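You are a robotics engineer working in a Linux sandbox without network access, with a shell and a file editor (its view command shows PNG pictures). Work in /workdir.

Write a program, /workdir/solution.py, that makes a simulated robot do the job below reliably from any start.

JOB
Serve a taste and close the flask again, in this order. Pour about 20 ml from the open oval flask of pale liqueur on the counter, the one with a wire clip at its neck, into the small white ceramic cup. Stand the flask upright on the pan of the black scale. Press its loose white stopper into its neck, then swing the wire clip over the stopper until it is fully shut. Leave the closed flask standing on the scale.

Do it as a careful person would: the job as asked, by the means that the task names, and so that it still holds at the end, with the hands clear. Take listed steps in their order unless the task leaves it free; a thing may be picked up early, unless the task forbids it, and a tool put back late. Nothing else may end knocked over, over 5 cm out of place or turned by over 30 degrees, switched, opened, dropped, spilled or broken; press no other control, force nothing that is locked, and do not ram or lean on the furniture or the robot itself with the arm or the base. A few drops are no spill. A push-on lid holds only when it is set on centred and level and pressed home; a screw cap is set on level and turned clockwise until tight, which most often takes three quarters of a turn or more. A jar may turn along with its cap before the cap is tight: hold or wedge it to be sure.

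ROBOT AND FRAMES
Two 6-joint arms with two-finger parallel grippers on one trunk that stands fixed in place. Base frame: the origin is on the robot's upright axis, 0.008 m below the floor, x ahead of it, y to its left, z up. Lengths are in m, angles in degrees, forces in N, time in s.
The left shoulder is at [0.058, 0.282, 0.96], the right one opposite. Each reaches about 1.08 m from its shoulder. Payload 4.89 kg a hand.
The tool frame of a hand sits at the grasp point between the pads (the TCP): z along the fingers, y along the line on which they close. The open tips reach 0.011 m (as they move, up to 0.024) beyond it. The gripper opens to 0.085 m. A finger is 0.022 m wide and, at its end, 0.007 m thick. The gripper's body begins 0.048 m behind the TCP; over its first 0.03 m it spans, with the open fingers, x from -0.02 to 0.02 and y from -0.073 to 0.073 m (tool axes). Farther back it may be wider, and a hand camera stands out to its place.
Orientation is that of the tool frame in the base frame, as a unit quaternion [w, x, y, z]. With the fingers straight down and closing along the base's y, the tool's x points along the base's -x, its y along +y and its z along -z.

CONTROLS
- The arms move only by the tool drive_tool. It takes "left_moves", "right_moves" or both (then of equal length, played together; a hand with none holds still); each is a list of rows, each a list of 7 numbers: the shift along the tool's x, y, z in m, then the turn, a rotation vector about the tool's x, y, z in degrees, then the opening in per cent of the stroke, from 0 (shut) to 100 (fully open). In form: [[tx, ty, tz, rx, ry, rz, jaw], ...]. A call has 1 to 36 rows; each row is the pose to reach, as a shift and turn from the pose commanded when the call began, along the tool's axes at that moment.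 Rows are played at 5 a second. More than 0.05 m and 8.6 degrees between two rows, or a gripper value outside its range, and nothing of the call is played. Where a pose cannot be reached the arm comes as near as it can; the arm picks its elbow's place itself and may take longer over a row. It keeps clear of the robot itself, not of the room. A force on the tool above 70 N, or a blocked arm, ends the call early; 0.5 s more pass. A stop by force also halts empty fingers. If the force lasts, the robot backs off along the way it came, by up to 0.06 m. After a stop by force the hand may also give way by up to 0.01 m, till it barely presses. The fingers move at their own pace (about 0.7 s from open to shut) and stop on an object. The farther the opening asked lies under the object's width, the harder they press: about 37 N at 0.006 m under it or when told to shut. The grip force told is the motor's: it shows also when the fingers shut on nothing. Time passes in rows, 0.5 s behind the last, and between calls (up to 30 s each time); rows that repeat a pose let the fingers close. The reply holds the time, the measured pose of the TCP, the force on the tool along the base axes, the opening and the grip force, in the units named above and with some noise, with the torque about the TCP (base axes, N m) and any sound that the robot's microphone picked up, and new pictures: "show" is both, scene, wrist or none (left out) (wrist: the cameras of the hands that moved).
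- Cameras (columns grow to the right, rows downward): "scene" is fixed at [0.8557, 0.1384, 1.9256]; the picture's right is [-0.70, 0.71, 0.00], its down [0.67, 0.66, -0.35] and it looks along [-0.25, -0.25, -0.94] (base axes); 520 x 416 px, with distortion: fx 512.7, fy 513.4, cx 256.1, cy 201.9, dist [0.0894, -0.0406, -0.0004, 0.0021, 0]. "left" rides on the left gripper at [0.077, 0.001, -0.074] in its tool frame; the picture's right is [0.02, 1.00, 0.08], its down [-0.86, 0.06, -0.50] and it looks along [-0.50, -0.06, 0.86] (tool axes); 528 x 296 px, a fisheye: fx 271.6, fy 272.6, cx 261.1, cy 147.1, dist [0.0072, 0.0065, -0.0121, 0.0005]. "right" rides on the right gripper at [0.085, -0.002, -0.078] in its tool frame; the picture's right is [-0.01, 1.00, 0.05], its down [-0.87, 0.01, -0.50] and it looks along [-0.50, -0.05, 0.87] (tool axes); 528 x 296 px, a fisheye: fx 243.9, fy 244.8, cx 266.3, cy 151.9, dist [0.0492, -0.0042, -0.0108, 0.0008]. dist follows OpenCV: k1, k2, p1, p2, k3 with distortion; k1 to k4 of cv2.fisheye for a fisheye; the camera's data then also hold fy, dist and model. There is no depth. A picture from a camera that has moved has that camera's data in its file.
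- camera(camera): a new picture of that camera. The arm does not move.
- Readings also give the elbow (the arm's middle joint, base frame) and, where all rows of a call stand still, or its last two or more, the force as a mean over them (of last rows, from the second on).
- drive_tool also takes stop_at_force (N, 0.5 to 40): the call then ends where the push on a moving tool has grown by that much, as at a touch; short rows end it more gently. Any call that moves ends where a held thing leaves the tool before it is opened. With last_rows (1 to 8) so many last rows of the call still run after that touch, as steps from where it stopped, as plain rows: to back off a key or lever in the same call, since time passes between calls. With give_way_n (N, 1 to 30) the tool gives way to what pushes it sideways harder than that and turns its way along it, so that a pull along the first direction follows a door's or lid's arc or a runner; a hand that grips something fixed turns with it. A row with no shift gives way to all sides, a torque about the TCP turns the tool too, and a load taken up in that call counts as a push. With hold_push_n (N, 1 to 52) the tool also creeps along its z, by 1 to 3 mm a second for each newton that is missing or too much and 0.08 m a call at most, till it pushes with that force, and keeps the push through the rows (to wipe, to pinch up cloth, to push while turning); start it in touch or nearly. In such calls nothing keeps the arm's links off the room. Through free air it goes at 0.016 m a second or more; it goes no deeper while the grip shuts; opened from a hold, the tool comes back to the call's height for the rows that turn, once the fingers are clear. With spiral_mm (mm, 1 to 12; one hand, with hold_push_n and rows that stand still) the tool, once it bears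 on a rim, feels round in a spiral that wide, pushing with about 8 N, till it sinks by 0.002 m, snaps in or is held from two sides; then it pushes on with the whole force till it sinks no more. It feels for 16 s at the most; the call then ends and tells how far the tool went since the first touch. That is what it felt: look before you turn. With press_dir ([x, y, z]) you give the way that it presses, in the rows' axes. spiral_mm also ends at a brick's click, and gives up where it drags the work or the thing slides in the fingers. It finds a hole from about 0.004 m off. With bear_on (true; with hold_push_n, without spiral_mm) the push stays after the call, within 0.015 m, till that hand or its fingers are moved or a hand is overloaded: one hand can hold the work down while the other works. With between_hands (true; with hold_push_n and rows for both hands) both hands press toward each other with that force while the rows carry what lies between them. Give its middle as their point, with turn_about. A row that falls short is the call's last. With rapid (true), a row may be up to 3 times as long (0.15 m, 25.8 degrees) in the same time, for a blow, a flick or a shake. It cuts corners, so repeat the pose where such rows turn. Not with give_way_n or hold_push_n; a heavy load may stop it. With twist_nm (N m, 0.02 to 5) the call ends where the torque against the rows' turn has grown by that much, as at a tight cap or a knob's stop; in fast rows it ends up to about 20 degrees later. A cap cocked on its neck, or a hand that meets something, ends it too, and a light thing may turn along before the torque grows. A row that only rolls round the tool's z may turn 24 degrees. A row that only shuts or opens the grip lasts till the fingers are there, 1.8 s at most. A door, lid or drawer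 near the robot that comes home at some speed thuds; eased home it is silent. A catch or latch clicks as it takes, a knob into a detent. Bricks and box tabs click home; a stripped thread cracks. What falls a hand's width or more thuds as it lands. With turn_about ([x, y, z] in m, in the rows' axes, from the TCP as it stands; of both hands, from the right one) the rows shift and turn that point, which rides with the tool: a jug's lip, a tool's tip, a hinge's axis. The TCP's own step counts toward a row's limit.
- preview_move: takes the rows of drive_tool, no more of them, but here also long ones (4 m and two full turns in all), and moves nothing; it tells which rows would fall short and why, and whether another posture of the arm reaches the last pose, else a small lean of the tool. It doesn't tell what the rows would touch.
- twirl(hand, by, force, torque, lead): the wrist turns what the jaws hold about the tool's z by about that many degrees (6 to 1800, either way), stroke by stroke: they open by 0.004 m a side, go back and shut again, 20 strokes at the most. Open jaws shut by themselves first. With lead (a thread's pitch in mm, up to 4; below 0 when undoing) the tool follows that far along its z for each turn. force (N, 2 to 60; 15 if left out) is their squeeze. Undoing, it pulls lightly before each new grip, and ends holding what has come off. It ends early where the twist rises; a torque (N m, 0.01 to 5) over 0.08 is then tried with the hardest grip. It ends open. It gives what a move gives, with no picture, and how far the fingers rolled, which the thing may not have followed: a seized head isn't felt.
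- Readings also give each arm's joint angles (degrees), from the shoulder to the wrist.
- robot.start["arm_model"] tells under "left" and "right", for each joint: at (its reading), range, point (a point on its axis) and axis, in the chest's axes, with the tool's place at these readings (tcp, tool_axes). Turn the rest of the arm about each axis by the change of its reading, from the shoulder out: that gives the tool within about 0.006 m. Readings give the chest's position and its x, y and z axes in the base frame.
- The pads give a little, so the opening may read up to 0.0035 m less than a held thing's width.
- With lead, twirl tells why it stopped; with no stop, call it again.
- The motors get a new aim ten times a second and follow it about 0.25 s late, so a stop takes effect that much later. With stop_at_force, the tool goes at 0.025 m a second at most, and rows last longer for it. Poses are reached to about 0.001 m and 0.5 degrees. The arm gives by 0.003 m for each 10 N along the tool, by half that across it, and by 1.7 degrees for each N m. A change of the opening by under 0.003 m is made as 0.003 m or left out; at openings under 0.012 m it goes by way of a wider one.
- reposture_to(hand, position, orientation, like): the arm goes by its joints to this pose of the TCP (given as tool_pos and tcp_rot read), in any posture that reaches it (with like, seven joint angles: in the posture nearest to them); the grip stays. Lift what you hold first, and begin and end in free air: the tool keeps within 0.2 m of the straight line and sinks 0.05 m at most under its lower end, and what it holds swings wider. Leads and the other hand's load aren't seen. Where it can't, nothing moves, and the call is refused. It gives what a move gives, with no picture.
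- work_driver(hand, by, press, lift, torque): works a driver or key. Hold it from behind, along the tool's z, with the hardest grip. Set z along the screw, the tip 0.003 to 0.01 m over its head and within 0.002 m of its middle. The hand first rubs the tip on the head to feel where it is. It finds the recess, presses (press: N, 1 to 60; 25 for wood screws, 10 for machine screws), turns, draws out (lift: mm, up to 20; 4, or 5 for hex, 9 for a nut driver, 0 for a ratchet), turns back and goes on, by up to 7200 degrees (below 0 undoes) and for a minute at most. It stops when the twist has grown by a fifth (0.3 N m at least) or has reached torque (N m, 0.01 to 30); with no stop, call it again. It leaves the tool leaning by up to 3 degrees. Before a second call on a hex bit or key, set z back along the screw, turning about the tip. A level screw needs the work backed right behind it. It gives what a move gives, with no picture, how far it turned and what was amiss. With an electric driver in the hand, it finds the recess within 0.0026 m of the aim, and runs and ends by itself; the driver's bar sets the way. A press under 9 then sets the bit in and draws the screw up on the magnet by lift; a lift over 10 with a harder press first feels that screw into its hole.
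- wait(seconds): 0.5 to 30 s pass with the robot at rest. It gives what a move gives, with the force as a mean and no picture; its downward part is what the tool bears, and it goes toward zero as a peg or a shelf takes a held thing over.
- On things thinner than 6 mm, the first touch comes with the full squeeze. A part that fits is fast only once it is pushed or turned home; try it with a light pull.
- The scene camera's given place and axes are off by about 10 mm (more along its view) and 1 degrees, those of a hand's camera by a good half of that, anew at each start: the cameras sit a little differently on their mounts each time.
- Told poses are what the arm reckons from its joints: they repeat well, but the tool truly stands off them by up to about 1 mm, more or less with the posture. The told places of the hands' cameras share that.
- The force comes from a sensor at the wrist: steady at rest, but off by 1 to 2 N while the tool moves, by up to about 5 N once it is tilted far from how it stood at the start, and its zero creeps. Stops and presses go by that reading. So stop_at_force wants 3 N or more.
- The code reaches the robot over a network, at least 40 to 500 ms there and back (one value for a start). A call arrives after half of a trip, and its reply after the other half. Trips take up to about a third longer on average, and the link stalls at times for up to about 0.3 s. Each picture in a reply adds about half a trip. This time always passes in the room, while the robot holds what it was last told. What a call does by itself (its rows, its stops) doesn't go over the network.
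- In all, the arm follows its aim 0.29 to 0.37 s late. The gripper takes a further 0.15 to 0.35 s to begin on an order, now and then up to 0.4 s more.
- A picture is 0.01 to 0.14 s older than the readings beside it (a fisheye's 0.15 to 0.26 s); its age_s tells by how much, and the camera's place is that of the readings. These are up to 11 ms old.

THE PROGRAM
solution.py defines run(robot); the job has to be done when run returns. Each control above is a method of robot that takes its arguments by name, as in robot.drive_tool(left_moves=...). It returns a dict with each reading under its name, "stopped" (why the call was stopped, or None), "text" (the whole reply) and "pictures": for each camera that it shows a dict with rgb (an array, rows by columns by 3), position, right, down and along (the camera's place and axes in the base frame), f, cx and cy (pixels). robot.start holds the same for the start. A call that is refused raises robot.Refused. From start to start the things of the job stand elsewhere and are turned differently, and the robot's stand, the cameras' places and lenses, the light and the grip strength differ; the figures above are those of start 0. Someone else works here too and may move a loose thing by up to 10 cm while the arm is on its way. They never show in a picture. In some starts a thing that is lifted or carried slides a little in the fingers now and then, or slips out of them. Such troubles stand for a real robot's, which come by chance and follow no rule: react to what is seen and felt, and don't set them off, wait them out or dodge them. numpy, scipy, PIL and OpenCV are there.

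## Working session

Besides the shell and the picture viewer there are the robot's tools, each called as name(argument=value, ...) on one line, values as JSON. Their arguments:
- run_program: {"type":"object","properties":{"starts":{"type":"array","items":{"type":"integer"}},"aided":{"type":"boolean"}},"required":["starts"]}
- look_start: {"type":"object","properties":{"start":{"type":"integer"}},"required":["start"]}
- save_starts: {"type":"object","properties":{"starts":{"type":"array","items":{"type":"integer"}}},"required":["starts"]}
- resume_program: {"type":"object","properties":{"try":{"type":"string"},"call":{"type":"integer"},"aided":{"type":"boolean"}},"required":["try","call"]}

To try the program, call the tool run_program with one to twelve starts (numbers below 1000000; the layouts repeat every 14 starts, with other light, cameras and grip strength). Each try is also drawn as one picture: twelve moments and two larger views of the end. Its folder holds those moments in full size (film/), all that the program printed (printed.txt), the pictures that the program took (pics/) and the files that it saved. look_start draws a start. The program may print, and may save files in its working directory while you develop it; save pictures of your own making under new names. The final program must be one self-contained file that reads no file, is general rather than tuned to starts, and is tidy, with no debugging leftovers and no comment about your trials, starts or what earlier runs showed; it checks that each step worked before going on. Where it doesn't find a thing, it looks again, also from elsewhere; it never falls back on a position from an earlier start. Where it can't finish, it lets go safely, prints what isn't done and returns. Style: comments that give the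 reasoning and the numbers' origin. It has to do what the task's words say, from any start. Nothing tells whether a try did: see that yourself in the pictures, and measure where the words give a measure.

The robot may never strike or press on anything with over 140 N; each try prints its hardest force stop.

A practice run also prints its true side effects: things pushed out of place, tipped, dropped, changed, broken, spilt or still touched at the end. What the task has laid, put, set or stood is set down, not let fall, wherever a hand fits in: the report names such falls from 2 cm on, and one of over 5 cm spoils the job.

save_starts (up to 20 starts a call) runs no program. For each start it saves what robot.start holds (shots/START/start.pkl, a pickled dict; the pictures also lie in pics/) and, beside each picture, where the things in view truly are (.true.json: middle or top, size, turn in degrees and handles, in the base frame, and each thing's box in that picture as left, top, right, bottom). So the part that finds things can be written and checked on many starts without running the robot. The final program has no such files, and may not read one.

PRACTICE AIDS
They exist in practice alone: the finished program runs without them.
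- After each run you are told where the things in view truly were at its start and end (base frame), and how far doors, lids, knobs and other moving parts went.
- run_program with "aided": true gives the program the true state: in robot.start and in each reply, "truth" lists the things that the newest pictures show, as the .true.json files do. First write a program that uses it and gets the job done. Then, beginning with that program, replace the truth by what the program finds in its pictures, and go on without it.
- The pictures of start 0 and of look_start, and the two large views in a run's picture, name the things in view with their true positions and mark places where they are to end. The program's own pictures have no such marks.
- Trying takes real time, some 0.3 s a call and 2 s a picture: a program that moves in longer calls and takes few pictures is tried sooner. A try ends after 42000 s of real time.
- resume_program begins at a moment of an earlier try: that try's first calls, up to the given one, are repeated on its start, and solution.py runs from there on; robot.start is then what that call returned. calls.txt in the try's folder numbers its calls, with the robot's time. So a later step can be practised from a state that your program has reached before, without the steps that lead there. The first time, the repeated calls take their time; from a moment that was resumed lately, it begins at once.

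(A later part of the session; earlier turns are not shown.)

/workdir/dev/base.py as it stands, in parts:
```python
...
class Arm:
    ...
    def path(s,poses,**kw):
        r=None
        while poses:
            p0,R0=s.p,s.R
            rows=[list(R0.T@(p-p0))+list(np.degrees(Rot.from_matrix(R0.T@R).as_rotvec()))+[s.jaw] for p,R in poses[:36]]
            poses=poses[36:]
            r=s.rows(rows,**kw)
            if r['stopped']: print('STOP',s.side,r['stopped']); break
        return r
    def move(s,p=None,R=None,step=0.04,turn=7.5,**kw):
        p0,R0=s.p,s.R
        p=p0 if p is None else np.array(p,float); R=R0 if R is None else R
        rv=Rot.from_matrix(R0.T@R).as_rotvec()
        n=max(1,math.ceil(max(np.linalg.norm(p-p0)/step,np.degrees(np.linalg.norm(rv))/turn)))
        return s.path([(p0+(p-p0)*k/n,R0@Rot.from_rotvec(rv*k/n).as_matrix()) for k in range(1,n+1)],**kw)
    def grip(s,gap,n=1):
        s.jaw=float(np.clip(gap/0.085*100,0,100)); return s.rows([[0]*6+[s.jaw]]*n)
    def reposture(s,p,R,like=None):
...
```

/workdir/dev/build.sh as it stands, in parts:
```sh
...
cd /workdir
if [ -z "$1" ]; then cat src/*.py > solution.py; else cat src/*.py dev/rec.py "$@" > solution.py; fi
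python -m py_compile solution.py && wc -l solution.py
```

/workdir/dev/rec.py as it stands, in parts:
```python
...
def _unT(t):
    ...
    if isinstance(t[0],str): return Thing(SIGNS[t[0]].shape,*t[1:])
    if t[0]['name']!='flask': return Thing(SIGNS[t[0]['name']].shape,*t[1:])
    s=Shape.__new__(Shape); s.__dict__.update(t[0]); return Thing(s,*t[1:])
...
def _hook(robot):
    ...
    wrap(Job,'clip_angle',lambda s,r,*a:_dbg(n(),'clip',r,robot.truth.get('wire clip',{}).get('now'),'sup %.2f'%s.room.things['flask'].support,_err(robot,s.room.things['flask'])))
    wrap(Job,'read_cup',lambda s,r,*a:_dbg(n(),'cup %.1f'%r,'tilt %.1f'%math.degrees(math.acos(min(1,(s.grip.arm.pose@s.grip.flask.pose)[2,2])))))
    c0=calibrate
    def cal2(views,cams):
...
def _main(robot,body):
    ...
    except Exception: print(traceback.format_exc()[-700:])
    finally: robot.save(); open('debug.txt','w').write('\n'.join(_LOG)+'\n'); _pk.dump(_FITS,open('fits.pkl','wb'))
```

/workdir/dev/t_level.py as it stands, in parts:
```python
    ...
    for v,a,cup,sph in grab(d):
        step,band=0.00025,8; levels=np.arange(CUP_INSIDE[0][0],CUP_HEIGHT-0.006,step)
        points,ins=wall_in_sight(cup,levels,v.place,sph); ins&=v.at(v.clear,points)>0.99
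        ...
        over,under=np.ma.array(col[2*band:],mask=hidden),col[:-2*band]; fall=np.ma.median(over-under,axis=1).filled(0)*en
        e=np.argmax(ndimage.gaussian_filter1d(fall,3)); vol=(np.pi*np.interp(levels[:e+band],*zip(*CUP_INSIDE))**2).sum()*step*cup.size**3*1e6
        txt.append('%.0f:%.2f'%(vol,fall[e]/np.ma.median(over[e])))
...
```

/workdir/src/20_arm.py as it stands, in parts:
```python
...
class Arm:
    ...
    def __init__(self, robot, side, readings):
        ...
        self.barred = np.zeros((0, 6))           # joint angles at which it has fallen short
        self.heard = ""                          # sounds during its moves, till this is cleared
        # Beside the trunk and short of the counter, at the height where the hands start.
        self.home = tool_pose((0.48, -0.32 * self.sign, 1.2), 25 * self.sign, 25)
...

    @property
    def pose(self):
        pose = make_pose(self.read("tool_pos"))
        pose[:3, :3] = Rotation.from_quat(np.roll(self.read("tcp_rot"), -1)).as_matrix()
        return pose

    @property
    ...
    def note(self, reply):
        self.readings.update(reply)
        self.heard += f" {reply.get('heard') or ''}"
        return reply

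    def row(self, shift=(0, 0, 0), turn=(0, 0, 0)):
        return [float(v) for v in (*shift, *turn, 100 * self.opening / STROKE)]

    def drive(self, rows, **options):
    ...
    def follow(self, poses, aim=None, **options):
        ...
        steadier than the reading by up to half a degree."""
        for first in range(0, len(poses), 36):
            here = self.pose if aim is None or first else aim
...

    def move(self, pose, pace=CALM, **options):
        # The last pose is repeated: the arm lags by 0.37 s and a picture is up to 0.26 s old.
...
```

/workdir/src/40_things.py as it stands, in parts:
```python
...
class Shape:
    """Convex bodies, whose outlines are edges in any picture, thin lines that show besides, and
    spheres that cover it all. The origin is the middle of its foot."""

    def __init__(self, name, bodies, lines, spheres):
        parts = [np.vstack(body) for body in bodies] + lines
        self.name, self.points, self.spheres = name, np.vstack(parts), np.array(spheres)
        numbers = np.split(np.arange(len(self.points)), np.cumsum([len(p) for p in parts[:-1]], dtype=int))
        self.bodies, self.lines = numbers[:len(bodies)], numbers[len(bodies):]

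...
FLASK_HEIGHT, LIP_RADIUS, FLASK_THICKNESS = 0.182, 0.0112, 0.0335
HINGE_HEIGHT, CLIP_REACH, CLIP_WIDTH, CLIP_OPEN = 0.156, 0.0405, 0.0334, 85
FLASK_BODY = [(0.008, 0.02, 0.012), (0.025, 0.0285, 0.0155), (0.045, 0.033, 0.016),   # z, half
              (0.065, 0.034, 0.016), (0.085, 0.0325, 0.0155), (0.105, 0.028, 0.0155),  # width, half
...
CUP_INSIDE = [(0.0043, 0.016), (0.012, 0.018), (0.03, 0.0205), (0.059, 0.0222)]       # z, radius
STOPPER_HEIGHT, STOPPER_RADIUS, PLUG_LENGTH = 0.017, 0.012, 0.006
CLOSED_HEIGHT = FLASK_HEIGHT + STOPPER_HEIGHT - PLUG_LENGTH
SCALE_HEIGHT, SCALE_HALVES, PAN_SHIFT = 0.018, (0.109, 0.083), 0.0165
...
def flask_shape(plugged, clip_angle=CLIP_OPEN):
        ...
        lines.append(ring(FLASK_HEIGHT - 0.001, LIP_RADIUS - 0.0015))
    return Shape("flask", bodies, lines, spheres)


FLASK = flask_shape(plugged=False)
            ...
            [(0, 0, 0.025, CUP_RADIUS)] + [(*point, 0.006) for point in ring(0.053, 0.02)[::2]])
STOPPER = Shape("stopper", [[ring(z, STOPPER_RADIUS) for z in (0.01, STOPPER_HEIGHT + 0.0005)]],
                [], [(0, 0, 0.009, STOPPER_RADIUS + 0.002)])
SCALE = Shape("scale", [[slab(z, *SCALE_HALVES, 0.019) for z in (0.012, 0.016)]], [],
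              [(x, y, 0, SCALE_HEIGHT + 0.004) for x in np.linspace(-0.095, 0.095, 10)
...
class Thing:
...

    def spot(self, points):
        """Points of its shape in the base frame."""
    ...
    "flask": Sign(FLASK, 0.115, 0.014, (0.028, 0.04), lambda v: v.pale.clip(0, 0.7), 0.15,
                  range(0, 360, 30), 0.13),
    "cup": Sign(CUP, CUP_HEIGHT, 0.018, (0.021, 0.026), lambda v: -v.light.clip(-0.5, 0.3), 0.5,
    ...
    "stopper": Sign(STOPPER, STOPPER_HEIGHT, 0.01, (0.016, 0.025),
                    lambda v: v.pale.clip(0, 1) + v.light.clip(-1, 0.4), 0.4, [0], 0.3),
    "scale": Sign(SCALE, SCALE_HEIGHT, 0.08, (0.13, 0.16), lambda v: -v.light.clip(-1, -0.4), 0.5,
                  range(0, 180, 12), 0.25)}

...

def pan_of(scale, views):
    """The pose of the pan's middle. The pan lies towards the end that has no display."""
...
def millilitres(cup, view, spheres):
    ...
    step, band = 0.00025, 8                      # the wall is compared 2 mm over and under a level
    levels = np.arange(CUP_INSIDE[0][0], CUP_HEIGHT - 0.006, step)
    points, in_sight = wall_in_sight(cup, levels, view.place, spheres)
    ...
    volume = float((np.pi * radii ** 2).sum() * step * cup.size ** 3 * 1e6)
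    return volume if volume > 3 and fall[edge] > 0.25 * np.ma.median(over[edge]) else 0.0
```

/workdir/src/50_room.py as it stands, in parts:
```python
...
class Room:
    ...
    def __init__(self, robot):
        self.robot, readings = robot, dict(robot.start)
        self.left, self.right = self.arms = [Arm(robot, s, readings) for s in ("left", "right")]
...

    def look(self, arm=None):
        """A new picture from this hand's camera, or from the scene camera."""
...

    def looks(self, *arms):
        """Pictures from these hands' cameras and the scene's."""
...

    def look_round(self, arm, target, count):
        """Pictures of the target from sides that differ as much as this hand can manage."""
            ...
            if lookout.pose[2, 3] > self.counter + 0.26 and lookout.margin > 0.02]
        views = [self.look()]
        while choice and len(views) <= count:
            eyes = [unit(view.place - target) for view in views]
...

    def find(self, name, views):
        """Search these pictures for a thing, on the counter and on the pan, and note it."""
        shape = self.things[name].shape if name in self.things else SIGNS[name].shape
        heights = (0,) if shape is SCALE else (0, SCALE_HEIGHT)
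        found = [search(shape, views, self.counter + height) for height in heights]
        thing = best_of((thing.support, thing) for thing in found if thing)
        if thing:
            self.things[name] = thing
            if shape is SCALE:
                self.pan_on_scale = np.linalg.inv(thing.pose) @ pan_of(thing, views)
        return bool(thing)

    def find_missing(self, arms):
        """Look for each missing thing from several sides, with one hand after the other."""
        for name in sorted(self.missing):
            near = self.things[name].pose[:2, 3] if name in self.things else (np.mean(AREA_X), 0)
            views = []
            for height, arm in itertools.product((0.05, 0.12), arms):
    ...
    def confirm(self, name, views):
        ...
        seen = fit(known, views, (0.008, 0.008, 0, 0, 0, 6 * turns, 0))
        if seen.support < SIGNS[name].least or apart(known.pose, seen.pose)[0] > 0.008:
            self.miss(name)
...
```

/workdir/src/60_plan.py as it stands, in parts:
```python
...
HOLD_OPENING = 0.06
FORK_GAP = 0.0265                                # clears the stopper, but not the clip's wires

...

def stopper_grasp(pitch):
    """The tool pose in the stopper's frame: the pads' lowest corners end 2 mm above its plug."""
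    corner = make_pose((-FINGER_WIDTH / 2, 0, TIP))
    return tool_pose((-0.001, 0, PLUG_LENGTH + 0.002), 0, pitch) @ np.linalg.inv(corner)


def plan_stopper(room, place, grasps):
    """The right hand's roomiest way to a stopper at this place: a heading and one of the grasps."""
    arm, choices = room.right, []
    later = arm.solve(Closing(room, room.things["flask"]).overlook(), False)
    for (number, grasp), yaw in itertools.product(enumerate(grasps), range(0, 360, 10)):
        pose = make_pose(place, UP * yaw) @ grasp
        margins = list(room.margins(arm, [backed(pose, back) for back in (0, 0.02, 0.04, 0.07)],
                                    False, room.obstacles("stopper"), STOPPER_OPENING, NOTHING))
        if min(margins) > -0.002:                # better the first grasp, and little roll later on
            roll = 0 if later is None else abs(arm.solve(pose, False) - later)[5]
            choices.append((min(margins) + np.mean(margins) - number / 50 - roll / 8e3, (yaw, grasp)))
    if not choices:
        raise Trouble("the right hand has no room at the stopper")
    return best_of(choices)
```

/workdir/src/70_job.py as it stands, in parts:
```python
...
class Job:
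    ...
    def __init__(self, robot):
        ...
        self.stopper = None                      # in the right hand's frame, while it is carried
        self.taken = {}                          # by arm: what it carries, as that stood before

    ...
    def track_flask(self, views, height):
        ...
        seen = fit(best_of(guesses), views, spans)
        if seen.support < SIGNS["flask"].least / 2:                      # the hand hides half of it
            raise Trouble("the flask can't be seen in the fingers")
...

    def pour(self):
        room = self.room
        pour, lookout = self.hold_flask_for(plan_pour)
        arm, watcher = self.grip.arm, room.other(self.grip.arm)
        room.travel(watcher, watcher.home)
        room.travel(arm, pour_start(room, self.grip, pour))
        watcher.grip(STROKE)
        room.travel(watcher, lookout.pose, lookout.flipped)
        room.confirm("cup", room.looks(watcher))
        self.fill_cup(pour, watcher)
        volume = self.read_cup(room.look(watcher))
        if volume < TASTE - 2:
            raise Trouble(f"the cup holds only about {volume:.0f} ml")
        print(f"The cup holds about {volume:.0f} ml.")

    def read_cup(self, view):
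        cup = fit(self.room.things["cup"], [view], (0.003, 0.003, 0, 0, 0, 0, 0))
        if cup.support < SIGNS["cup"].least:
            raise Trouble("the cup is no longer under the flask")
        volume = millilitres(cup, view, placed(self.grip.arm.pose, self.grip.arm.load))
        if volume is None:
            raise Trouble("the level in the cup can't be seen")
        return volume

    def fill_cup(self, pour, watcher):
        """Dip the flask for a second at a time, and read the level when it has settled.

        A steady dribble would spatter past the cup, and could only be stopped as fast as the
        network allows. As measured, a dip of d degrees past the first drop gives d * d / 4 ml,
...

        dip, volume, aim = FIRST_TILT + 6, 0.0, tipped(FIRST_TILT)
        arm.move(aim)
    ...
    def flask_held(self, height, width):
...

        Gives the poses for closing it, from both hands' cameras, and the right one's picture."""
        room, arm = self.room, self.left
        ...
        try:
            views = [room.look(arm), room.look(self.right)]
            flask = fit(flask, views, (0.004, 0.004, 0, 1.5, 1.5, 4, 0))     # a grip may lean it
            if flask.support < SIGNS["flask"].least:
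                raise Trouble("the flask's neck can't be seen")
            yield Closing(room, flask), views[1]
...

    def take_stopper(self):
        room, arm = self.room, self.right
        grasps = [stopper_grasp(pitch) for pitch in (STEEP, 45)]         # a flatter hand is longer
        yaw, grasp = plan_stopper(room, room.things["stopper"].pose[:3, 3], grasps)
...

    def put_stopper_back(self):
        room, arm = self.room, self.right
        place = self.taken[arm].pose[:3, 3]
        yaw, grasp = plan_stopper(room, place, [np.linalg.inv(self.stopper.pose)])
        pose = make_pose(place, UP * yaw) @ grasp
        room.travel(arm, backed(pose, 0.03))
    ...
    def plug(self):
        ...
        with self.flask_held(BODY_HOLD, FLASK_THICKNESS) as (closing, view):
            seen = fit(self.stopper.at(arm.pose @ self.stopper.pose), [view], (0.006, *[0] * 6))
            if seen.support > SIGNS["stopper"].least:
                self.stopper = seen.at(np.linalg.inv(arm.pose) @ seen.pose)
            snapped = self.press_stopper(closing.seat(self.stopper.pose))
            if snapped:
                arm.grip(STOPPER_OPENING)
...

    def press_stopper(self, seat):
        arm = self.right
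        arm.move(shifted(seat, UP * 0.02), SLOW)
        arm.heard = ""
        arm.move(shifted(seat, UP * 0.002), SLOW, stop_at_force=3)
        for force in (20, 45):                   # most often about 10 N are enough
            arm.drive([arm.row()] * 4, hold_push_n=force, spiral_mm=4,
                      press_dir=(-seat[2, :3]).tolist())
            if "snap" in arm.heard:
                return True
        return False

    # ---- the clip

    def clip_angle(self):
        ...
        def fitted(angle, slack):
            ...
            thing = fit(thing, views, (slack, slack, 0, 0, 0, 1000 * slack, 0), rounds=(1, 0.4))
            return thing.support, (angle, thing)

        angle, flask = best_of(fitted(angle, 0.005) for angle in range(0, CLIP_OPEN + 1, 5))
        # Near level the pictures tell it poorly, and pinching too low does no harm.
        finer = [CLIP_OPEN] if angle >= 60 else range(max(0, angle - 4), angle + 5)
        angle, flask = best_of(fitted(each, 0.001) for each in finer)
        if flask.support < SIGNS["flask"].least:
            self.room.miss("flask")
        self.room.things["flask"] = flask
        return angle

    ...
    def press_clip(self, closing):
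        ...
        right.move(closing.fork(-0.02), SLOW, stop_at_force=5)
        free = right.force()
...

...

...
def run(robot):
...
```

```bash
cd /workdir && export OMP_NUM_THREADS=1; rm -rf src_bak3; cp -r src src_bak3; cat > /tmp/ed1.py <<'E'
import sys; sys.path.insert(0,'dev')
from ed import *
A,V,T,R,P,J=['src/%s.py'%n for n in '20_arm 30_view 40_things 50_room 60_plan 70_job'.split()]
rep(A,'''        self.heard = ""                          # sounds during its moves, till this is cleared
''','')
rep(A,'''        self.readings.update(reply)
        self.heard += f" {reply.get('heard') or ''}"
        return reply
''','''        self.readings.update(reply)
        self.readings["sounds so far"] += f" {reply.get('heard') or ''}"
        return reply

    def times_heard(self, sound):
        return self.readings["sounds so far"].count(sound)
''')
between(A,'        for first in range(0, len(poses), 36):','    def move(','''        while poses:
            here = self.pose if aim is None else aim
            rows = [self.row(*step_between(here, pose)) for pose in poses[:36]]
            stopped, played = self.drive(rows, **options)["stopped"], len(rows)
            if stopped and "left the tool" in stopped and not len(self.load):
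                # The fingers have only come free of something that both touched.
                played = 1 + np.argmin([apart(self.pose, pose)[0] for pose in poses[:36]])
            elif stopped and "stop_at_force" in options:
                return True
            elif stopped:
                raise Trouble(f"a move of the {self.side} hand ended early ({stopped})")
            poses, aim = poses[played:], None
        return False

''')
rep(R,'''self.robot, readings = robot, dict(robot.start)''','''self.robot, readings = robot, {**robot.start, "sounds so far": ""}''')
between(R,'    def look(self','    def looks(','''    def look(self, arm=None, behind=None):
        """A new picture from this hand's camera, or from the scene camera. What shows the arms
        is left out of it, except for an arm that is known to be `behind` what matters."""
        name = arm.side if arm else "scene"
        picture = self.robot.camera(camera=name)["pictures"][name]
        bare = np.vstack([each.spheres(load=NOTHING) for each in self.arms if each is not behind])
        return View(self.cameras[name], picture, bare)

''')
between(R,'    def look_round(','        views = [self.look()]\n        while','''    def look_round(self, arm, target, count, closely=False):
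        """Pictures of the target from sides that differ as much as this hand can manage.

        Unless it looks closely, the hand stays higher than the flask, wherever that may be."""
        distances, elevations, lowest = (((0.2, 0.26), (32, 48), 0.06) if closely
                                         else ((0.34, 0.44), (45, 65), 0.26))
        obstacles = np.vstack([self.obstacles(), self.other(arm).spheres()])
        choice = [lookout for distance in distances for lookout in self.lookouts(
            arm, target, distance, elevations, obstacles, [arm.flipped])
            if lookout.pose[2, 3] > self.counter + lowest and lookout.margin > 0.02]
''')
between(R,'    def find(self','    def find_missing','''    def find(self, name, views):
        """Search these pictures for a thing, on the counter and on the pan, and note it."""
        known = self.things.get(name, Thing(SIGNS[name].shape, np.eye(4)))
        heights = (0,) if name == "scale" else (0, SCALE_HEIGHT)
        found = [search(known.shape, views, self.counter + height) for height in heights]
        thing = best_of((thing.support, thing) for thing in found if thing)
        if not thing:
            return False
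        if name == "scale":
            self.pan_on_scale = np.linalg.inv(thing.pose) @ pan_of(thing, views)
        # With its clip up, the flask looks alike from both sides: take the lesser turn.
        if name == "flask" and known.shape.angle < CLIP_UP and apart(known.pose, thing.pose)[1] > 90:
            thing.pose = thing.pose @ make_pose(rotation=UP * 180)
        self.things[name] = thing
        return True

''')
rep(R,'''        if seen.support < SIGNS[name].least or apart''','''        if not seen.shows or apart''')

rep(T,'''    spheres that cover it all. The origin is the middle of its foot."""

    def __init__(self, name, bodies, lines, spheres):
        parts = [np.vstack(body) for body in bodies] + lines
        self.name, self.points, self.spheres = name, np.vstack(parts), np.array(spheres)
        numbers = np.split(np.arange(len(self.points)), np.cumsum([len(p) for p in parts[:-1]], dtype=int))
''','''    spheres that cover it all. The origin is the middle of its foot. `angle` is how far the
    flask's clip or the stopper is from upright."""

    def __init__(self, name, bodies, lines, spheres, angle=0):
        self.name, self.spheres, self.angle = name, np.array(spheres), angle
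        parts = [np.vstack(body) for body in bodies] + lines
        self.points = np.vstack(parts)
        numbers = np.split(np.arange(len(self.points)), np.cumsum([len(p) for p in parts])[:-1])
''')
rep(T,'''HINGE_HEIGHT, CLIP_REACH, CLIP_WIDTH, CLIP_OPEN = 0.156, 0.0405, 0.0334, 85
''','''HINGE_HEIGHT, CLIP_REACH, CLIP_WIDTH = 0.156, 0.0405, 0.0334
CLIP_OPEN, CLIP_UP = 85, 15                      # from 15 degrees on, its bar is over the stopper
''')
rep(T,'''STOPPER_HEIGHT, STOPPER_RADIUS, PLUG_LENGTH = 0.017, 0.012, 0.006
''','''STOPPER_HEIGHT, STOPPER_RADIUS, PLUG_LENGTH, HEAD_MIDDLE = 0.017, 0.012, 0.006, 0.012
STOPPER_BODY = [(0, 0.007), (0.009, STOPPER_RADIUS), (STOPPER_HEIGHT, STOPPER_RADIUS)]  # z, radius
''')
rep(T,'''    return Shape("flask", bodies, lines, spheres)

''','''    return Shape("flask", bodies, lines, spheres, clip_angle)


def stopper_shape(tilt):
    """The stopper with its top tipped towards x, and its head's middle above the origin."""
    points = apply(make_pose(rotation=Y * tilt),
                   np.vstack([ring(z - HEAD_MIDDLE, radius) for z, radius in STOPPER_BODY]))
    middle = -points[:, 2].min() * UP
    return Shape("stopper", [[points + middle]], [], [(*middle, STOPPER_RADIUS + 0.002)], tilt)

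''')
between(T,'STOPPER = Shape(','SCALE = Shape','''# The stopper can rest on its plug, on the edges of plug and head, on its side and on its top.
STOPPER, *TIPPED_STOPPERS = (stopper_shape(tilt) for tilt in (0, 49, 90, 180))
''')
rep(T,'''    def spot(self, points):''','''    @property
    def shows(self):
        """Where a thing is expected, less support will do than a search asks for."""
        return self.support > 0.6 * SIGNS[self.shape.name].least

    def spot(self, points):''')
rep(T,'range(0, 360, 30), 0.13)','range(0, 360, 30), 0.22)')
rep(T,'0.4, [0], 0.3)','0.4, [0], 0.36)')
rep(T,'range(0, 180, 12), 0.25)','range(0, 180, 12), 0.34)')
rep(T,'CUP_HEIGHT - 0.006, step)','CUP_HEIGHT - 0.012, step)')
rep(T,'fall[edge] > 0.25 *','fall[edge] > 0.16 *')
rep(P,'FORK_GAP = 0.0265','FORK_GAP = 0.0273')
E
python /tmp/ed1.py; cat > /tmp/e7.py <<'E'
import sys; sys.path.insert(0,'dev')
from load import *
ims=[]
for d in glob.glob('runs/02[345]_*'):
    views,cams,h,truth,log=load_log(d)
    c=[v.truth[ST]['centre'] for v in views if ST in v.truth][0]
    for v in views:
        if ST in v.truth and v.truth[ST]['centre']==c and v.at(v.clear,np.array([c]))[0]>0.9:
            r=math.dist(v.place,c); el=np.degrees(np.arcsin((v.place[2]-c[2])/r))
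            if el<40: ims.append((r,el,crop(v,c,0.02,200,[(Thing(STOPPER,make_pose((*c[:2],h))).spot(STOPPER.points),(0,0,255))])))
ims.sort(key=lambda x:x[0]); ims=ims[:20:2]; print([(round(a,2),round(b)) for a,b,_ in ims])
cv2.imwrite('pics/m.png',np.vstack([np.hstack([x[2] for x in ims[i:i+5]]) for i in (0,5)]))
E
python /tmp/e7.py; sed -i 's/CUP_HEIGHT-0.006/CUP_HEIGHT-0.012/; s/e=np.argmax(ndimage.gaussian_filter1d(fall,3))/e=np.argmax(ndimage.gaussian_filter1d(fall,3)*(np.arange(len(fall))>14))/' dev/t_level.py; python dev/t_level.py runs/025_start* runs/024_start{14,18,24} | cut -c1-110
```

```text
[(0.29, 31), (0.33, 40), (0.35, 36), (0.37, 35), (0.38, 33), (0.38, 39), (0.4, 28), (0.4, 32), (0.4, 28), (0.41, 27)]
025_start21 7:0.07 5:0.07 6:0.07 5:0.07 6:0.07 5:0.07 7:0.07 6:0.06 5:0.07 5:0.26 6:0.42 8:0.53 15:0.38 20:0.3
025_start26 47:0.09 5:0.11 7:0.10 8:0.10 47:0.09 8:0.10 6:0.11 6:0.11 6:0.10 8:0.07 5:0.42 10:0.41 12:0.42 16:
025_start29 5:0.09 5:0.08 5:0.11 5:0.10 5:0.10 5:0.10 5:0.10 5:0.09 5:0.08 5:0.06 5:0.21 7:0.44 13:0.27 22:0.2
025_start31 6:0.09 5:0.10 7:0.08 5:0.08 5:0.09 9:0.08 7:0.09 5:0.09 10:0.06 47:0.07 5:0.20 7:0.42 11:0.34 14:0
025_start34 5:0.11 5:0.12 5:0.11 5:0.12 5:0.11 5:0.10 5:0.09 5:0.10 5:0.10 5:0.10 5:0.20 7:0.37 12:0.35 12:0.3
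024_start14 47:0.08 47:0.07 47:0.08 47:0.08 47:0.07 47:0.08 47:0.08 47:0.07 47:0.08 47:0.07 5:0.36 8:0.36 12:0
024_start18 5:0.08 5:0.07 6:0.07 8:0.06 7:0.07 8:0.05 8:0.06 5:0.06 5:0.05 5:0.24 8:0.38 11:0.37 15:0.35 16:0.
024_start24 5:0.09 5:0.08 6:0.08 8:0.08 7:0.09 7:0.09 5:0.10 5:0.08 6:0.08 5:0.07 5:0.08 5:0.41 6:0.47 12:0.34
```

View /workdir/pics/m.png

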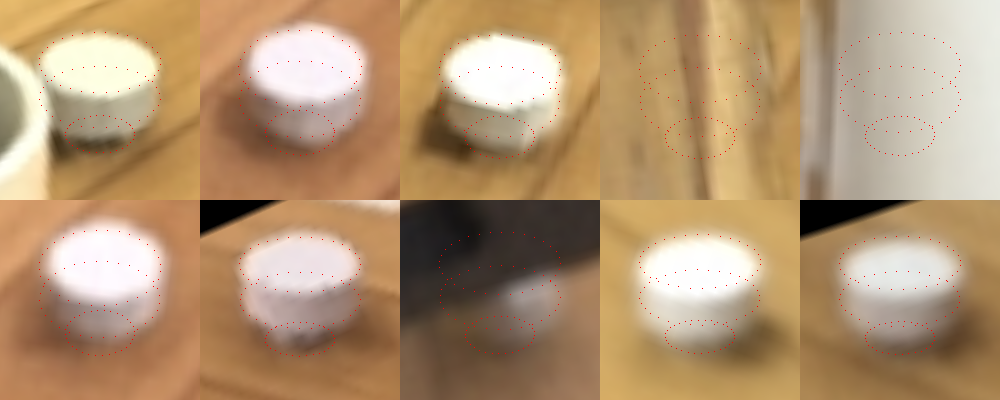

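```bash
cd /workdir && export OMP_NUM_THREADS=1; cat > /tmp/ed2.py <<'E'
import sys; sys.path.insert(0,'dev')
from ed import *
A,V,T,R,P,J=['src/%s.py'%n for n in '20_arm 30_view 40_things 50_room 60_plan 70_job'.split()]
rep(T,'fall[edge] > 0.16 *','fall[edge] > 0.18 *')
rep(T,'''    return volume if volume > 3''','''    # Across a pool's edge the light falls by 0.24 or more, on an empty wall by 0.12 at most.
    return volume if volume > 3''')
rep(T,'(0.009, STOPPER_RADIUS)','(0.007, STOPPER_RADIUS)')
rep(T,'''def pan_of(scale''','''def lie_of(stopper, views):
    """The stopper in the rest and turn that fit these close views best."""
    lies = [Thing(shape, make_pose(stopper.pose[:3, 3], UP * yaw))
            for shape in (STOPPER, *TIPPED_STOPPERS)
            for yaw in range(0, 360, 30 if shape.angle % 180 else 360)]
    return max((fit(lie, views, (0.008, 0.008, 0, 0, 0, 30, 0)) for lie in lies),
               key=lambda lie: lie.support)


def pan_of(scale''')
between(P,'def stopper_grasp(','','''def stopper_grasp(pitch):
    """The tool pose in the stopper's frame. The pads' lowest corners end just above the counter,
    so that they still hold the head if it slides by a centimetre."""
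    corner = make_pose((-FINGER_WIDTH / 2, 0, TIP))
    return tool_pose((-0.002, 0, 0.0025), 0, pitch) @ np.linalg.inv(corner)


def stopper_margins(room, arm, poses, place):
    """The room at these poses by the stopper, whatever it lies on aside; 2 mm less will do."""
    beneath = ["scale"] if place[2] > room.counter + SCALE_HEIGHT / 2 else []
    return 0.002 + np.array(list(room.margins(
        arm, poses, False, room.obstacles("stopper", *beneath), STOPPER_OPENING, NOTHING)))


def plan_stopper(room, place, grasps):
    """The right hand's roomiest way to a stopper at this place: a heading and one of the grasps."""
    arm, choices = room.right, []
    later = arm.solve(Closing(room, room.things["flask"]).overlook(), False)
    for (number, grasp), yaw in itertools.product(enumerate(grasps), range(0, 360, 10)):
        pose = make_pose(place, UP * yaw) @ grasp
        way = [backed(pose, back) for back in (0, 0.02, 0.04, 0.07)]
        margins = stopper_margins(room, arm, way, place)
        if margins.min() > 0:                    # better the first grasp, and little roll later on
            roll = 0 if later is None else abs(arm.solve(pose, False) - later)[5]
            merit = margins.min() + margins.mean() - number / 50 - roll / 8e3
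            choices.append((merit, (yaw, grasp)))
    if not choices:
        raise Trouble("the right hand has no room at the stopper")
    return best_of(choices)


def plan_righting(room):
    """A hand, and its poses that take the tipped stopper by its head and turn it towards upright.

    It falls into its next rest from within 30 degrees, so it needn't be turned all the way."""
    stopper, choices = room.things["stopper"], []
    tilt, place, middle = stopper.shape.angle, stopper.pose[:3, 3], stopper.spheres()[0, :3]
    way = yaw_of(stopper.pose[:, 0])
    # Fingers that point the way it is tipped have to get flatter, from the other side steeper.
    sides = [(yaw, -1) for yaw in range(0, 360, 20)] if tilt == 180 else [(way, -1), (way + 180, 1)]
    turns = {49: (49, 35), 90: (80, 68), 180: (75, 66)}[tilt]
    for arm, (yaw, sense), flat, turn in itertools.product(room.arms, sides, (30, 40, 50), turns):
        pitches = np.linspace(flat, flat + turn, 9)[::sense]
        middles = [middle, *[place + UP * 0.02] * 7, place + UP * (STOPPER_RADIUS + 0.002)]
        poses = [backed(tool_pose(each, yaw, pitch), TIP - 0.001)
                 for each, pitch in zip(middles, pitches)]
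        poses = [backed(poses[0], 0.04), *poses, backed(poses[-1], 0.04)]
        margins = stopper_margins(room, arm, poses, place)
        if margins.min() > 0:
            choices.append((margins.min() + margins.mean() + turn / 1e3, (arm, poses)))
    if not choices:
        raise Trouble("no hand has room to right the stopper")
    return best_of(choices)
''')

rep(J,'''        self.taken = {}  ''','''        self.poured = 0.0                        # ml, as last read
        self.taken = {}  ''')
rep(J,'''if seen.support < SIGNS["flask"].least / 2:                      #''','''if seen.support < 0.3 * SIGNS["flask"].least:                    #''')
between(J,'    def pour(self)','    def fill_cup','''    def pour(self):
        if self.poured >= TASTE:
            return
        room = self.room
        pour, lookout = self.hold_flask_for(plan_pour)
        arm, watcher = self.grip.arm, room.other(self.grip.arm)
        room.travel(watcher, watcher.home)
        room.travel(arm, pour_start(room, self.grip, pour))
        watcher.grip(STROKE)
        room.travel(watcher, lookout.pose, lookout.flipped)
        room.confirm("cup", room.looks(watcher))
        self.fill_cup(pour, watcher)
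        self.read_cup(room.look(watcher))
        if self.poured < TASTE - 2:
            raise Trouble(f"the cup holds only about {self.poured:.0f} ml")

    def read_cup(self, view):
        """Note how much the cup holds, and return how much it has gained."""
        cup = self.room.things["cup"]
        if not fit(cup, [view], (0.003, 0.003, 0, 0, 0, 0, 0)).shows:
            self.room.miss("cup")
        volume = millilitres(cup, view, placed(self.grip.arm.pose, self.grip.arm.load))
        if volume is None or volume < self.poured - 4:
            raise Trouble("the level in the cup can't be read")
        gained, self.poured = volume - self.poured, volume
        return gained

''')
between(J,'        dip, volume, aim = FIRST','        finally:\n            # The lip stays','''        dip, aim = FIRST_TILT + 6, tipped(FIRST_TILT)
        arm.move(aim)
        try:
            for _ in range(45):
                view = room.look(watcher)
                gained, lacking = self.read_cup(view), TASTE + 1 - self.poured
                if self.poured >= TASTE or dip > LAST_TILT:
                    break
                dip += 2 * (dip < 74 and gained < 0.5)                   # here a degree gives little
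                gained = max(gained, 0.4 if self.poured else 1.0)        # less may not show
                wanted = min(lacking, max(2, 0.4 * lacking), 4)
                dip += gained / 20 + 2 * (math.sqrt(wanted) - math.sqrt(gained))
                dip -= min(self.track_flask([view], FLASK_HEIGHT), 2)    # it may tip more now
                rows = straight(aim, tipped(dip - 6), SLOW)
                rows += [tipped(dip - less) for less in (4, 2, 0, 0, 0, 2, 4, 6)]
                # Ripples make a pool look up to 2 ml fuller for about four seconds.
                arm.follow(rows + rows[-1:] * (24 if self.poured else 7), aim)
                aim = rows[-1]
''')
between(J,'            views = [room.look(arm), room.look(self.right)]','        finally:\n            arm.grip(arm.gap + 0.005)','''            view = room.look(self.right, behind=arm)
            flask = fit(flask, [view], (0.004, 0.004, 0, 0, 0, 4, 0))    # the grip may shift it
            if not flask.shows:
                raise Trouble("the flask's neck can't be seen")
            yield Closing(room, flask), view
''')
rep(J,'''Gives the poses for closing it, from both hands' cameras, and the right one's picture."""''','''Gives the poses for closing it, and the right hand's picture from which they are taken."""''')
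between(J,'    def take_stopper(self):','        grasps = [','''    def right_stopper(self):
        """See how the stopper lies, and turn it till it stands on its plug."""
        room = self.room
        for _ in range(4):
            known = room.things["stopper"]
            seen = lie_of(known, room.look_round(self.right, known.spheres()[0, :3], 3, closely=True))
            if not seen.shows:
                room.miss("stopper")
            room.things["stopper"] = seen
            if seen.shape is STOPPER:
                return
            arm, (above, grasp, *turning, clear) = plan_righting(room)
            arm.grip(STOPPER_OPENING)
            room.travel(arm, above, flipped=False)
            arm.move(grasp, SLOW, stop_at_force=5)
            self.clasp(arm, 2 * STOPPER_RADIUS, "stopper")
            arm.follow([row for pair in zip([grasp, *turning], turning)
                        for row in straight(*pair, CALM)])
            arm.grip(STOPPER_OPENING)
            arm.move(clear, SLOW)
            room.travel(arm, arm.home)
        raise Trouble("the stopper doesn't stay upright")

    def take_stopper(self):
        room, arm = self.room, self.right
        room.travel(self.left, self.left.home)
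        self.right_stopper()
''')
between(J,'    def put_stopper_back','        yaw, grasp = plan_stopper(room, place','''    def put_stopper_back(self):
        room, arm = self.room, self.right
        room.travel(self.left, self.left.home)
        place = self.taken[arm].pose[:3, 3]
''')
between(J,'            seen = fit(self.stopper.at(','            snapped = self.press','''            seen = fit(self.stopper.at(arm.pose @ self.stopper.pose), [view],
                       (0.008, 0, 0.012, 0, 0, 0, 0))                    # it may have slid
            if seen.shows:
                self.stopper = seen.at(np.linalg.inv(arm.pose) @ seen.pose)
''')
between(J,'    def press_stopper','    # ---- the clip','''    def press_stopper(self, seat):
        arm, snaps = self.right, self.right.times_heard("snap")
        arm.move(shifted(seat, UP * 0.02), SLOW)
        arm.move(shifted(seat, UP * 0.002), (0.003, 1), stop_at_force=3)
        for force in (20, 45):                   # most often about 10 N are enough
            arm.drive([arm.row()] * 4, hold_push_n=force, spiral_mm=4,
                      press_dir=(-seat[2, :3]).tolist())
            if arm.times_heard("snap") > snaps:
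                return True
        return False

''')
rep(J,'''        if flask.support < SIGNS["flask"].least:
            self.room.miss''','''        if not flask.shows:
            self.room.miss''')
rep(J,'''            return thing.support, (angle, thing)

        angle, flask = best_of(fitted(angle, 0.005) for angle in range(0, CLIP_OPEN + 1, 5))
''','''            return thing.support, thing

        flask = best_of(fitted(angle, 0.005) for angle in range(0, CLIP_OPEN + 1, 5))
        angle = flask.shape.angle
''')
rep(J,'''        angle, flask = best_of(fitted(each, 0.001)''','''        flask = best_of(fitted(each, 0.001)''')
rep(J,'''        self.room.things["flask"] = flask
        return angle''','''        self.room.things["flask"] = flask
        return flask.shape.angle''')
between(J,'        free = right.force()\n        right.heard','    # ---- between the steps','''        free, clicks = right.force(), right.times_heard("click")
        right.move(closing.fork(-0.003), (0.002, 1), stop_at_force=3)

        def advance(step):
            """Move both hands towards each other, and return the force between them."""
            rows = {}
            for arm, sign in ((right, 1), (left, -1)):
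                # The push twists the left wrist and pads by 0.2 degrees a mm; turn against it.
                turn = 200 * step * (arm is left) * np.cross(way, UP)
                row = arm.row(*np.array([sign * step * way, turn]) @ arm.pose[:3, :3])
                rows[f"{arm.side}_moves"] = [row, row]
            right.note(self.room.robot.drive_tool(**rows))
            return (free - right.read("force")) @ way

        for _ in range(26):                      # each step adds about 3.5 N
            if right.times_heard("click") > clicks or advance(0.0015) > 58:
                break
        for _ in range(13):
            if advance(-0.003) < 4:
                break
        right.nudge(-way * 0.008)
        right.nudge(UP * 0.04)
        return right.times_heard("click") > clicks

    def shut_clip(self):
        self.stand()
        angle = self.clip_angle()
        if angle > CLIP_UP:
            with self.flask_held(BODY_HOLD, FLASK_THICKNESS) as (closing, _):
                self.swing_clip(closing, angle)
            angle = self.clip_angle()
        if angle > CLIP_UP:
            raise Trouble("the clip didn't come all the way up")
        # Short of its catch it rests at 5.6 degrees; the pictures tell its angle to about 2.
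        if angle <= 2 and self.right.times_heard("click"):       # a weak catch takes in the swing
            return
        with self.flask_held(LIP_HOLD, 2 * LIP_RADIUS) as (closing, _):
            clicked = self.press_clip(closing)
        if self.clip_angle() > (8 if clicked else 1):
            raise Trouble("the clip didn't click shut")

''')
rep(J,'''    print("Done: the taste is poured, and the closed flask stands on the scale.")''','''    print(f"Done: the cup holds about {job.poured:.0f} ml, and the closed flask is on the scale.")''')
D='dev/rec.py'
rep(D,"'cup %.1f'%r,","'cup %.1f'%s.poured,")
rep(D,"    c0=calibrate","""    l0=lie_of
    def lie2(s,views):
        r=l0(s,views); t=robot.truth.get(_ST,{}); _dbg(n(),'lie',r.shape.angle,'yaw %.0f'%yaw_of(r.pose[:,0]),'sup %.2f'%r.support,'true',t.get('tilt'),t.get('centre'),np.round(r.pose[:3,3],3)); _FITS.append(('lie',[v.k for v in views],_T(s),None,_T(r),r.support)); return r
    globals()['lie_of']=lie2
    c0=calibrate""")
rep(D,"""    if t[0]['name']!='flask':""","""    if t[0]['name']=='stopper': return Thing([s for s in (STOPPER,*TIPPED_STOPPERS) if s.angle==t[0].get('angle',0)][0],*t[1:])
    if t[0]['name']=='flask' and len(t[0]['bodies'])==1: return Thing(FLASK,*t[1:])
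    if t[0]['name']!='flask':""")
E
python /tmp/ed2.py; dev/build.sh dev/x_full.py
```

```text
1872 solution.py
```

run_program(starts=[31,26,29,36], aided=true)

```text
start 31: the program ran to its end; ended at 510 s after 235 calls; force stops 0; side effects: none; picture: runs/028_start31/film.png
truly, at the start (base frame, m): large clip top flask middle [0.867, -0.016, 0.948], turned -28.0 degrees; ceramic tasting cup middle [0.877, 0.184, 0.886], turned -133.0 degrees; kitchen scale pan top [0.868, -0.3, 0.875], turned -84.0 degrees; wire clip middle [0.855, -0.038, 1.015], turned to 85.0 degrees (shut 0.0, open 85.0)
truly, at the end (base frame, m): large clip top flask middle [0.834, -0.275, 0.966], turned -45.0 degrees; ceramic tasting cup middle [0.877, 0.184, 0.886], turned -133.0 degrees; kitchen scale pan top [0.868, -0.3, 0.875], turned -84.0 degrees; wire clip middle [0.834, -0.275, 1.057], turned to 0.0 degrees (shut 0.0, open 85.0); bottle stopper middle [0.834, -0.275, 1.059], turned -122.0 degrees; kitchen scale tare button middle [0.77, -0.366, 0.876], slid to -0.0 (shut 0.0, open 0.002)
truly, parts that move: wire clip turns from 0 (shut) to 85 (open) degrees: 85 at the start, -0 to 85 on the way, 0 at the end; top base unit drawer slides from 0 (shut) to 475 (open) mm: 0 at the start, 0 to 0 on the way, 0 at the end; kitchen scale tare button slides from 0 (shut) to 2 (open) mm: -0 at the start, -0 to -0 on the way, -0 at the end; second base unit drawer slides from 0 (shut) to 475 (open) mm: 0 at the start, 0 to 0 on the way, 0 at the end; second top base unit drawer slides from 0 (shut) to 475 (open) mm: 0 at the start, 0 to 0 on the way, 0 at the end; second second base unit drawer slides from 0 (shut) to 475 (open) mm: 0 at the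 start, 0 to 0 on the way, 0 at the end
Done: the cup holds about 22 ml, and the closed flask is on the scale.

start 26: the program ran to its end; ended at 1305 s after 424 calls; force stops 0; side effects: none; picture: runs/028_start26/film.png
truly, at the start (base frame, m): large clip top flask middle [0.596, -0.073, 0.938], turned -73.0 degrees; ceramic tasting cup middle [0.58, 0.057, 0.876], turned 160.0 degrees; kitchen scale pan top [0.777, -0.293, 0.865], turned -94.0 degrees; wire clip middle [0.571, -0.081, 1.005], turned to 85.0 degrees (shut 0.0, open 85.0); kitchen scale tare button middle [0.669, -0.34, 0.866], slid to -0.0 (shut 0.0, open 0.002)
truly, at the end (base frame, m): large clip top flask middle [0.747, -0.278, 0.956], turned -46.0 degrees; ceramic tasting cup middle [0.58, 0.057, 0.876], turned 160.0 degrees; kitchen scale pan top [0.777, -0.293, 0.865], turned -94.0 degrees; wire clip middle [0.747, -0.278, 1.047], turned to 0.0 degrees (shut 0.0, open 85.0); bottle stopper middle [0.747, -0.278, 1.05], turned -71.0 degrees; kitchen scale tare button middle [0.669, -0.34, 0.866], slid to -0.0 (shut 0.0, open 0.002); kitchen scale middle [0.759, -0.291, 0.856], turned -94.0 degrees
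truly, parts that move: wire clip turns from 0 (shut) to 85 (open) degrees: 85 at the start, -0 to 85 on the way, 0 at the end; kitchen scale tare button slides from 0 (shut) to 2 (open) mm: -0 at the start, -0 to -0 on the way, -0 at the end; top base unit drawer slides from 0 (shut) to 475 (open) mm: 0 at the start, 0 to 0 on the way, 0 at the end; second top base unit drawer slides from 0 (shut) to 475 (open) mm: 0 at the start, 0 to 0 on the way, 0 at the end; second base unit drawer slides from 0 (shut) to 475 (open) mm: 0 at the start, 0 to 0 on the way, 0 at the end; second second base unit drawer slides from 0 (shut) to 475 (open) mm: 0 at the start, 0 to 0 on the way, 0 at the end
Trouble: the stopper doesn't stay upright.
Trouble: the fingers didn't get hold of the stopper.
Done: the cup holds about 22 ml, and the closed flask is on the scale.

start 29: the program ran to its end; ended at 613 s after 266 calls; force stops 0; side effects: none; picture: runs/028_start29/film.png
truly, at the start (base frame, m): large clip top flask middle [0.665, 0.025, 0.942], turned -28.0 degrees; ceramic tasting cup middle [0.849, 0.042, 0.88], turned 112.0 degrees; kitchen scale pan top [0.885, -0.254, 0.869], turned -73.0 degrees; wire clip middle [0.653, 0.002, 1.009], turned to 85.0 degrees (shut 0.0, open 85.0)
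truly, at the end (base frame, m): large clip top flask middle [0.857, -0.237, 0.96], turned -37.0 degrees; ceramic tasting cup middle [0.849, 0.042, 0.88], turned 112.0 degrees; kitchen scale pan top [0.885, -0.254, 0.869], turned -73.0 degrees; wire clip middle [0.857, -0.237, 1.05], turned to 0.0 degrees (shut 0.0, open 85.0); bottle stopper middle [0.857, -0.237, 1.053], turned -139.0 degrees
truly, parts that move: wire clip turns from 0 (shut) to 85 (open) degrees: 85 at the start, -0 to 85 on the way, 0 at the end; top base unit drawer slides from 0 (shut) to 475 (open) mm: 0 at the start, 0 to 0 on the way, 0 at the end; kitchen scale tare button slides from 0 (shut) to 2 (open) mm: -0 at the start, -0 to -0 on the way, -0 at the end; second base unit drawer slides from 0 (shut) to 475 (open) mm: 0 at the start, 0 to 0 on the way, 0 at the end; second top base unit drawer slides from 0 (shut) to 475 (open) mm: 0 at the start, 0 to 0 on the way, 0 at the end
Trouble: the flask slid too far in the fingers.
Done: the cup holds about 22 ml, and the closed flask is on the scale.

start 36: the program ran to its end; ended at 507 s after 224 calls; force stops 0; side effects: none; picture: runs/028_start36/film.png
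truly, at the start (base frame, m): large clip top flask middle [0.741, 0.13, 0.949], turned 17.0 degrees; ceramic tasting cup middle [0.763, 0.278, 0.887], turned -180.0 degrees; kitchen scale pan top [0.891, -0.091, 0.876], turned -80.0 degrees; wire clip middle [0.748, 0.105, 1.016], turned to 85.0 degrees (shut 0.0, open 85.0)
truly, at the end (base frame, m): large clip top flask middle [0.886, -0.093, 0.967], turned -35.0 degrees; ceramic tasting cup middle [0.763, 0.278, 0.887], turned -180.0 degrees; kitchen scale pan top [0.891, -0.091, 0.876], turned -80.0 degrees; wire clip middle [0.886, -0.093, 1.058], turned to 0.0 degrees (shut 0.0, open 85.0)
truly, parts that move: wire clip turns from 0 (shut) to 85 (open) degrees: 85 at the start, -0 to 85 on the way, 0 at the end; top base unit drawer slides from 0 (shut) to 475 (open) mm: 0 at the start, 0 to 0 on the way, 0 at the end; kitchen scale tare button slides from 0 (shut) to 2 (open) mm: -0 at the start, -0 to -0 on the way, -0 at the end; second top base unit drawer slides from 0 (shut) to 475 (open) mm: 0 at the start, 0 to 0 on the way, 0 at the end; second base unit drawer slides from 0 (shut) to 475 (open) mm: 0 at the start, 0 to 0 on the way, 0 at the end
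Done: the cup holds about 25 ml, and the closed flask is on the scale.
```

```bash
cd /workdir && export OMP_NUM_THREADS=1; python dev/brief.py runs/028*; grep -h ' lie ' runs/028*/debug.txt | cut -c1-120; grep -h 'plug stopper' runs/028*/debug.txt | cut -c1-120; python dev/t_press.py runs/028*;  python dev/t_slip.py runs/028* | cut -c1-300
```

```text
== runs/028_start26
  cup 0.0@80.3 6.8@82.1 9.1@81.5 13.1@82.7 15.4@82.3 17.1@82.4 19.2@82.7 21.3@82.7 21.9@0.2 | clip 85/85.0 6/5.6 1/0.0
   224 lie 49 yaw 29 sup 0.32 true 53 [0.795, -0.128, 0.858] [ 0.797 -0.126  0.848]
   233 plug RAISED Trouble("the stopper doesn't stay upright")
   268 lie 90 yaw -61 sup 0.46 true 49 [0.78, -0.123, 0.858] [ 0.781 -0.125  0.848]
   276 plug RAISED Trouble("the fingers didn't get hold of the stopper")
== runs/028_start29
  cup 0.0@80.4 3.6@82.8 7.8@83.0 15.3@83.0 18.8@81.0 22.2@80.2 21.6@0.4 | clip 85/85.0 5/5.6 0/0.0
   67 confirm flask sup 0.29 moved 0.5 0.0 err [-0.7 -0.1 -0.6] tilt 0.0/0 yaw -1.5
   68 pour RAISED Trouble('the flask slid too far in the fingers')
== runs/028_start31
  cup 0.0@80.9 5.8@82.9 6.3@79.9 8.6@82.6 13.7@83.8 15.9@83.2 19.2@82.9 22.2@82.0 21.9@0.3 | clip 85/85.0 6/5.6 0/0.0
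== runs/028_start36
  cup 0.0@80.8 4.8@82.6 7.3@82.5 15.1@83.5 17.7@81.4 19.5@81.1 19.8@80.9 23.8@82.0 24.7@0.4 | clip 85/85.0 5/5.6 0/0.0
   138 plug stopper sup 0.55 moved 4.0 0.0 err [-0.6  0.1 -4.7] tilt 0.5/1
   209 EVENT ['move', 'nudge'] None stopped in row 3 (right hand): the held thing left the tool; the commanded pose is now the m
152 lie 49 yaw 123 sup 0.32 true 0 [0.802, -0.134, 0.856] [ 0.798 -0.133  0.848]
176 lie 49 yaw -61 sup 0.32 true 52 [0.799, -0.131, 0.858] [ 0.801 -0.133  0.848]
200 lie 49 yaw 176 sup 0.35 true 0 [0.8, -0.134, 0.856] [ 0.796 -0.133  0.848]
224 lie 49 yaw 29 sup 0.32 true 53 [0.795, -0.128, 0.858] [ 0.797 -0.126  0.848]
244 lie 49 yaw 124 sup 0.38 true 0 [0.796, -0.125, 0.856] [ 0.793 -0.123  0.848]
268 lie 90 yaw -61 sup 0.46 true 49 [0.78, -0.123, 0.858] [ 0.781 -0.125  0.848]
291 lie 49 yaw -94 sup 0.48 true 49 [0.787, -0.123, 0.858] [ 0.787 -0.126  0.848]
312 lie 0 yaw 1 sup 0.47 true 0 [0.788, -0.127, 0.856] [ 0.787 -0.126  0.848]
154 lie 0 yaw 0 sup 0.47 true 0 [0.879, -0.044, 0.859] [ 0.878 -0.044  0.85 ]
120 lie 0 yaw 0 sup 0.52 true 0 [0.814, -0.086, 0.865] [ 0.813 -0.085  0.857]
117 lie 0 yaw 1 sup 0.57 true 0 [0.87, 0.112, 0.867] [0.869 0.112 0.858]
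335 plug stopper sup 0.47 moved 2.2 0.0 err [-0.8 -0.6 -2.2] tilt 0.3/1
175 plug stopper sup 0.38 moved 1.4 0.0 err [0.  0.2 1.1] tilt 0.4/0
141 plug stopper sup 0.51 moved 3.0 0.0 err [-0.8 -0.7 -2.9] tilt 0.4/0
138 plug stopper sup 0.55 moved 4.0 0.0 err [-0.6  0.1 -4.7] tilt 0.5/1
runs/028_start26
    [394 push tcp [  1.  -40.7 209. ]] 4N/5.4 9N/5.0 12N/4.8 15N/4.6 19N/4.3 22N/4.1 26N/3.8 28N/3.6 30N/-0.0* 24N/-0.0 15N/-0.0 7N/-0.0 1N/-0.0
runs/028_start29
    [235 push tcp [ -0.2 -39.2 207.8]] 4N/5.3 8N/5.1 11N/4.9 15N/4.6 18N/4.3 22N/4.1 24N/3.9 28N/3.6 30N/3.4 29N/-0.0* 23N/-0.0 16N/-0.0 9N/-0.0 3N/-0.0
runs/028_start31
    [199 push tcp [ -0.8 -39.7 208. ]] 6N/5.3 8N/5.2 12N/5.1 15N/4.9 19N/4.7 22N/4.5 26N/4.4 28N/4.2 32N/4.0 35N/3.9 40N/3.6 44N/3.5 44N/-0.0* 36N/-0.0 29N/-0.0 21N/-0.0 13N/-0.0 7N/-0.0 1N/-0.0
runs/028_start36
    [196 push tcp [  1.  -38.7 207.3]] 3N/5.4 8N/5.0 12N/4.6 14N/4.4 18N/4.1 20N/3.9 25N/3.5 25N/-0.0* 18N/-0.0 11N/-0.0 4N/-0.0
runs/028_start26 
runs/028_start29 37:flask nudge [  2  -1 -36]; 130:flask travel [ 0  1 -3]
runs/028_start31 91:flask travel [-2  2 -6]
runs/028_start36 
```

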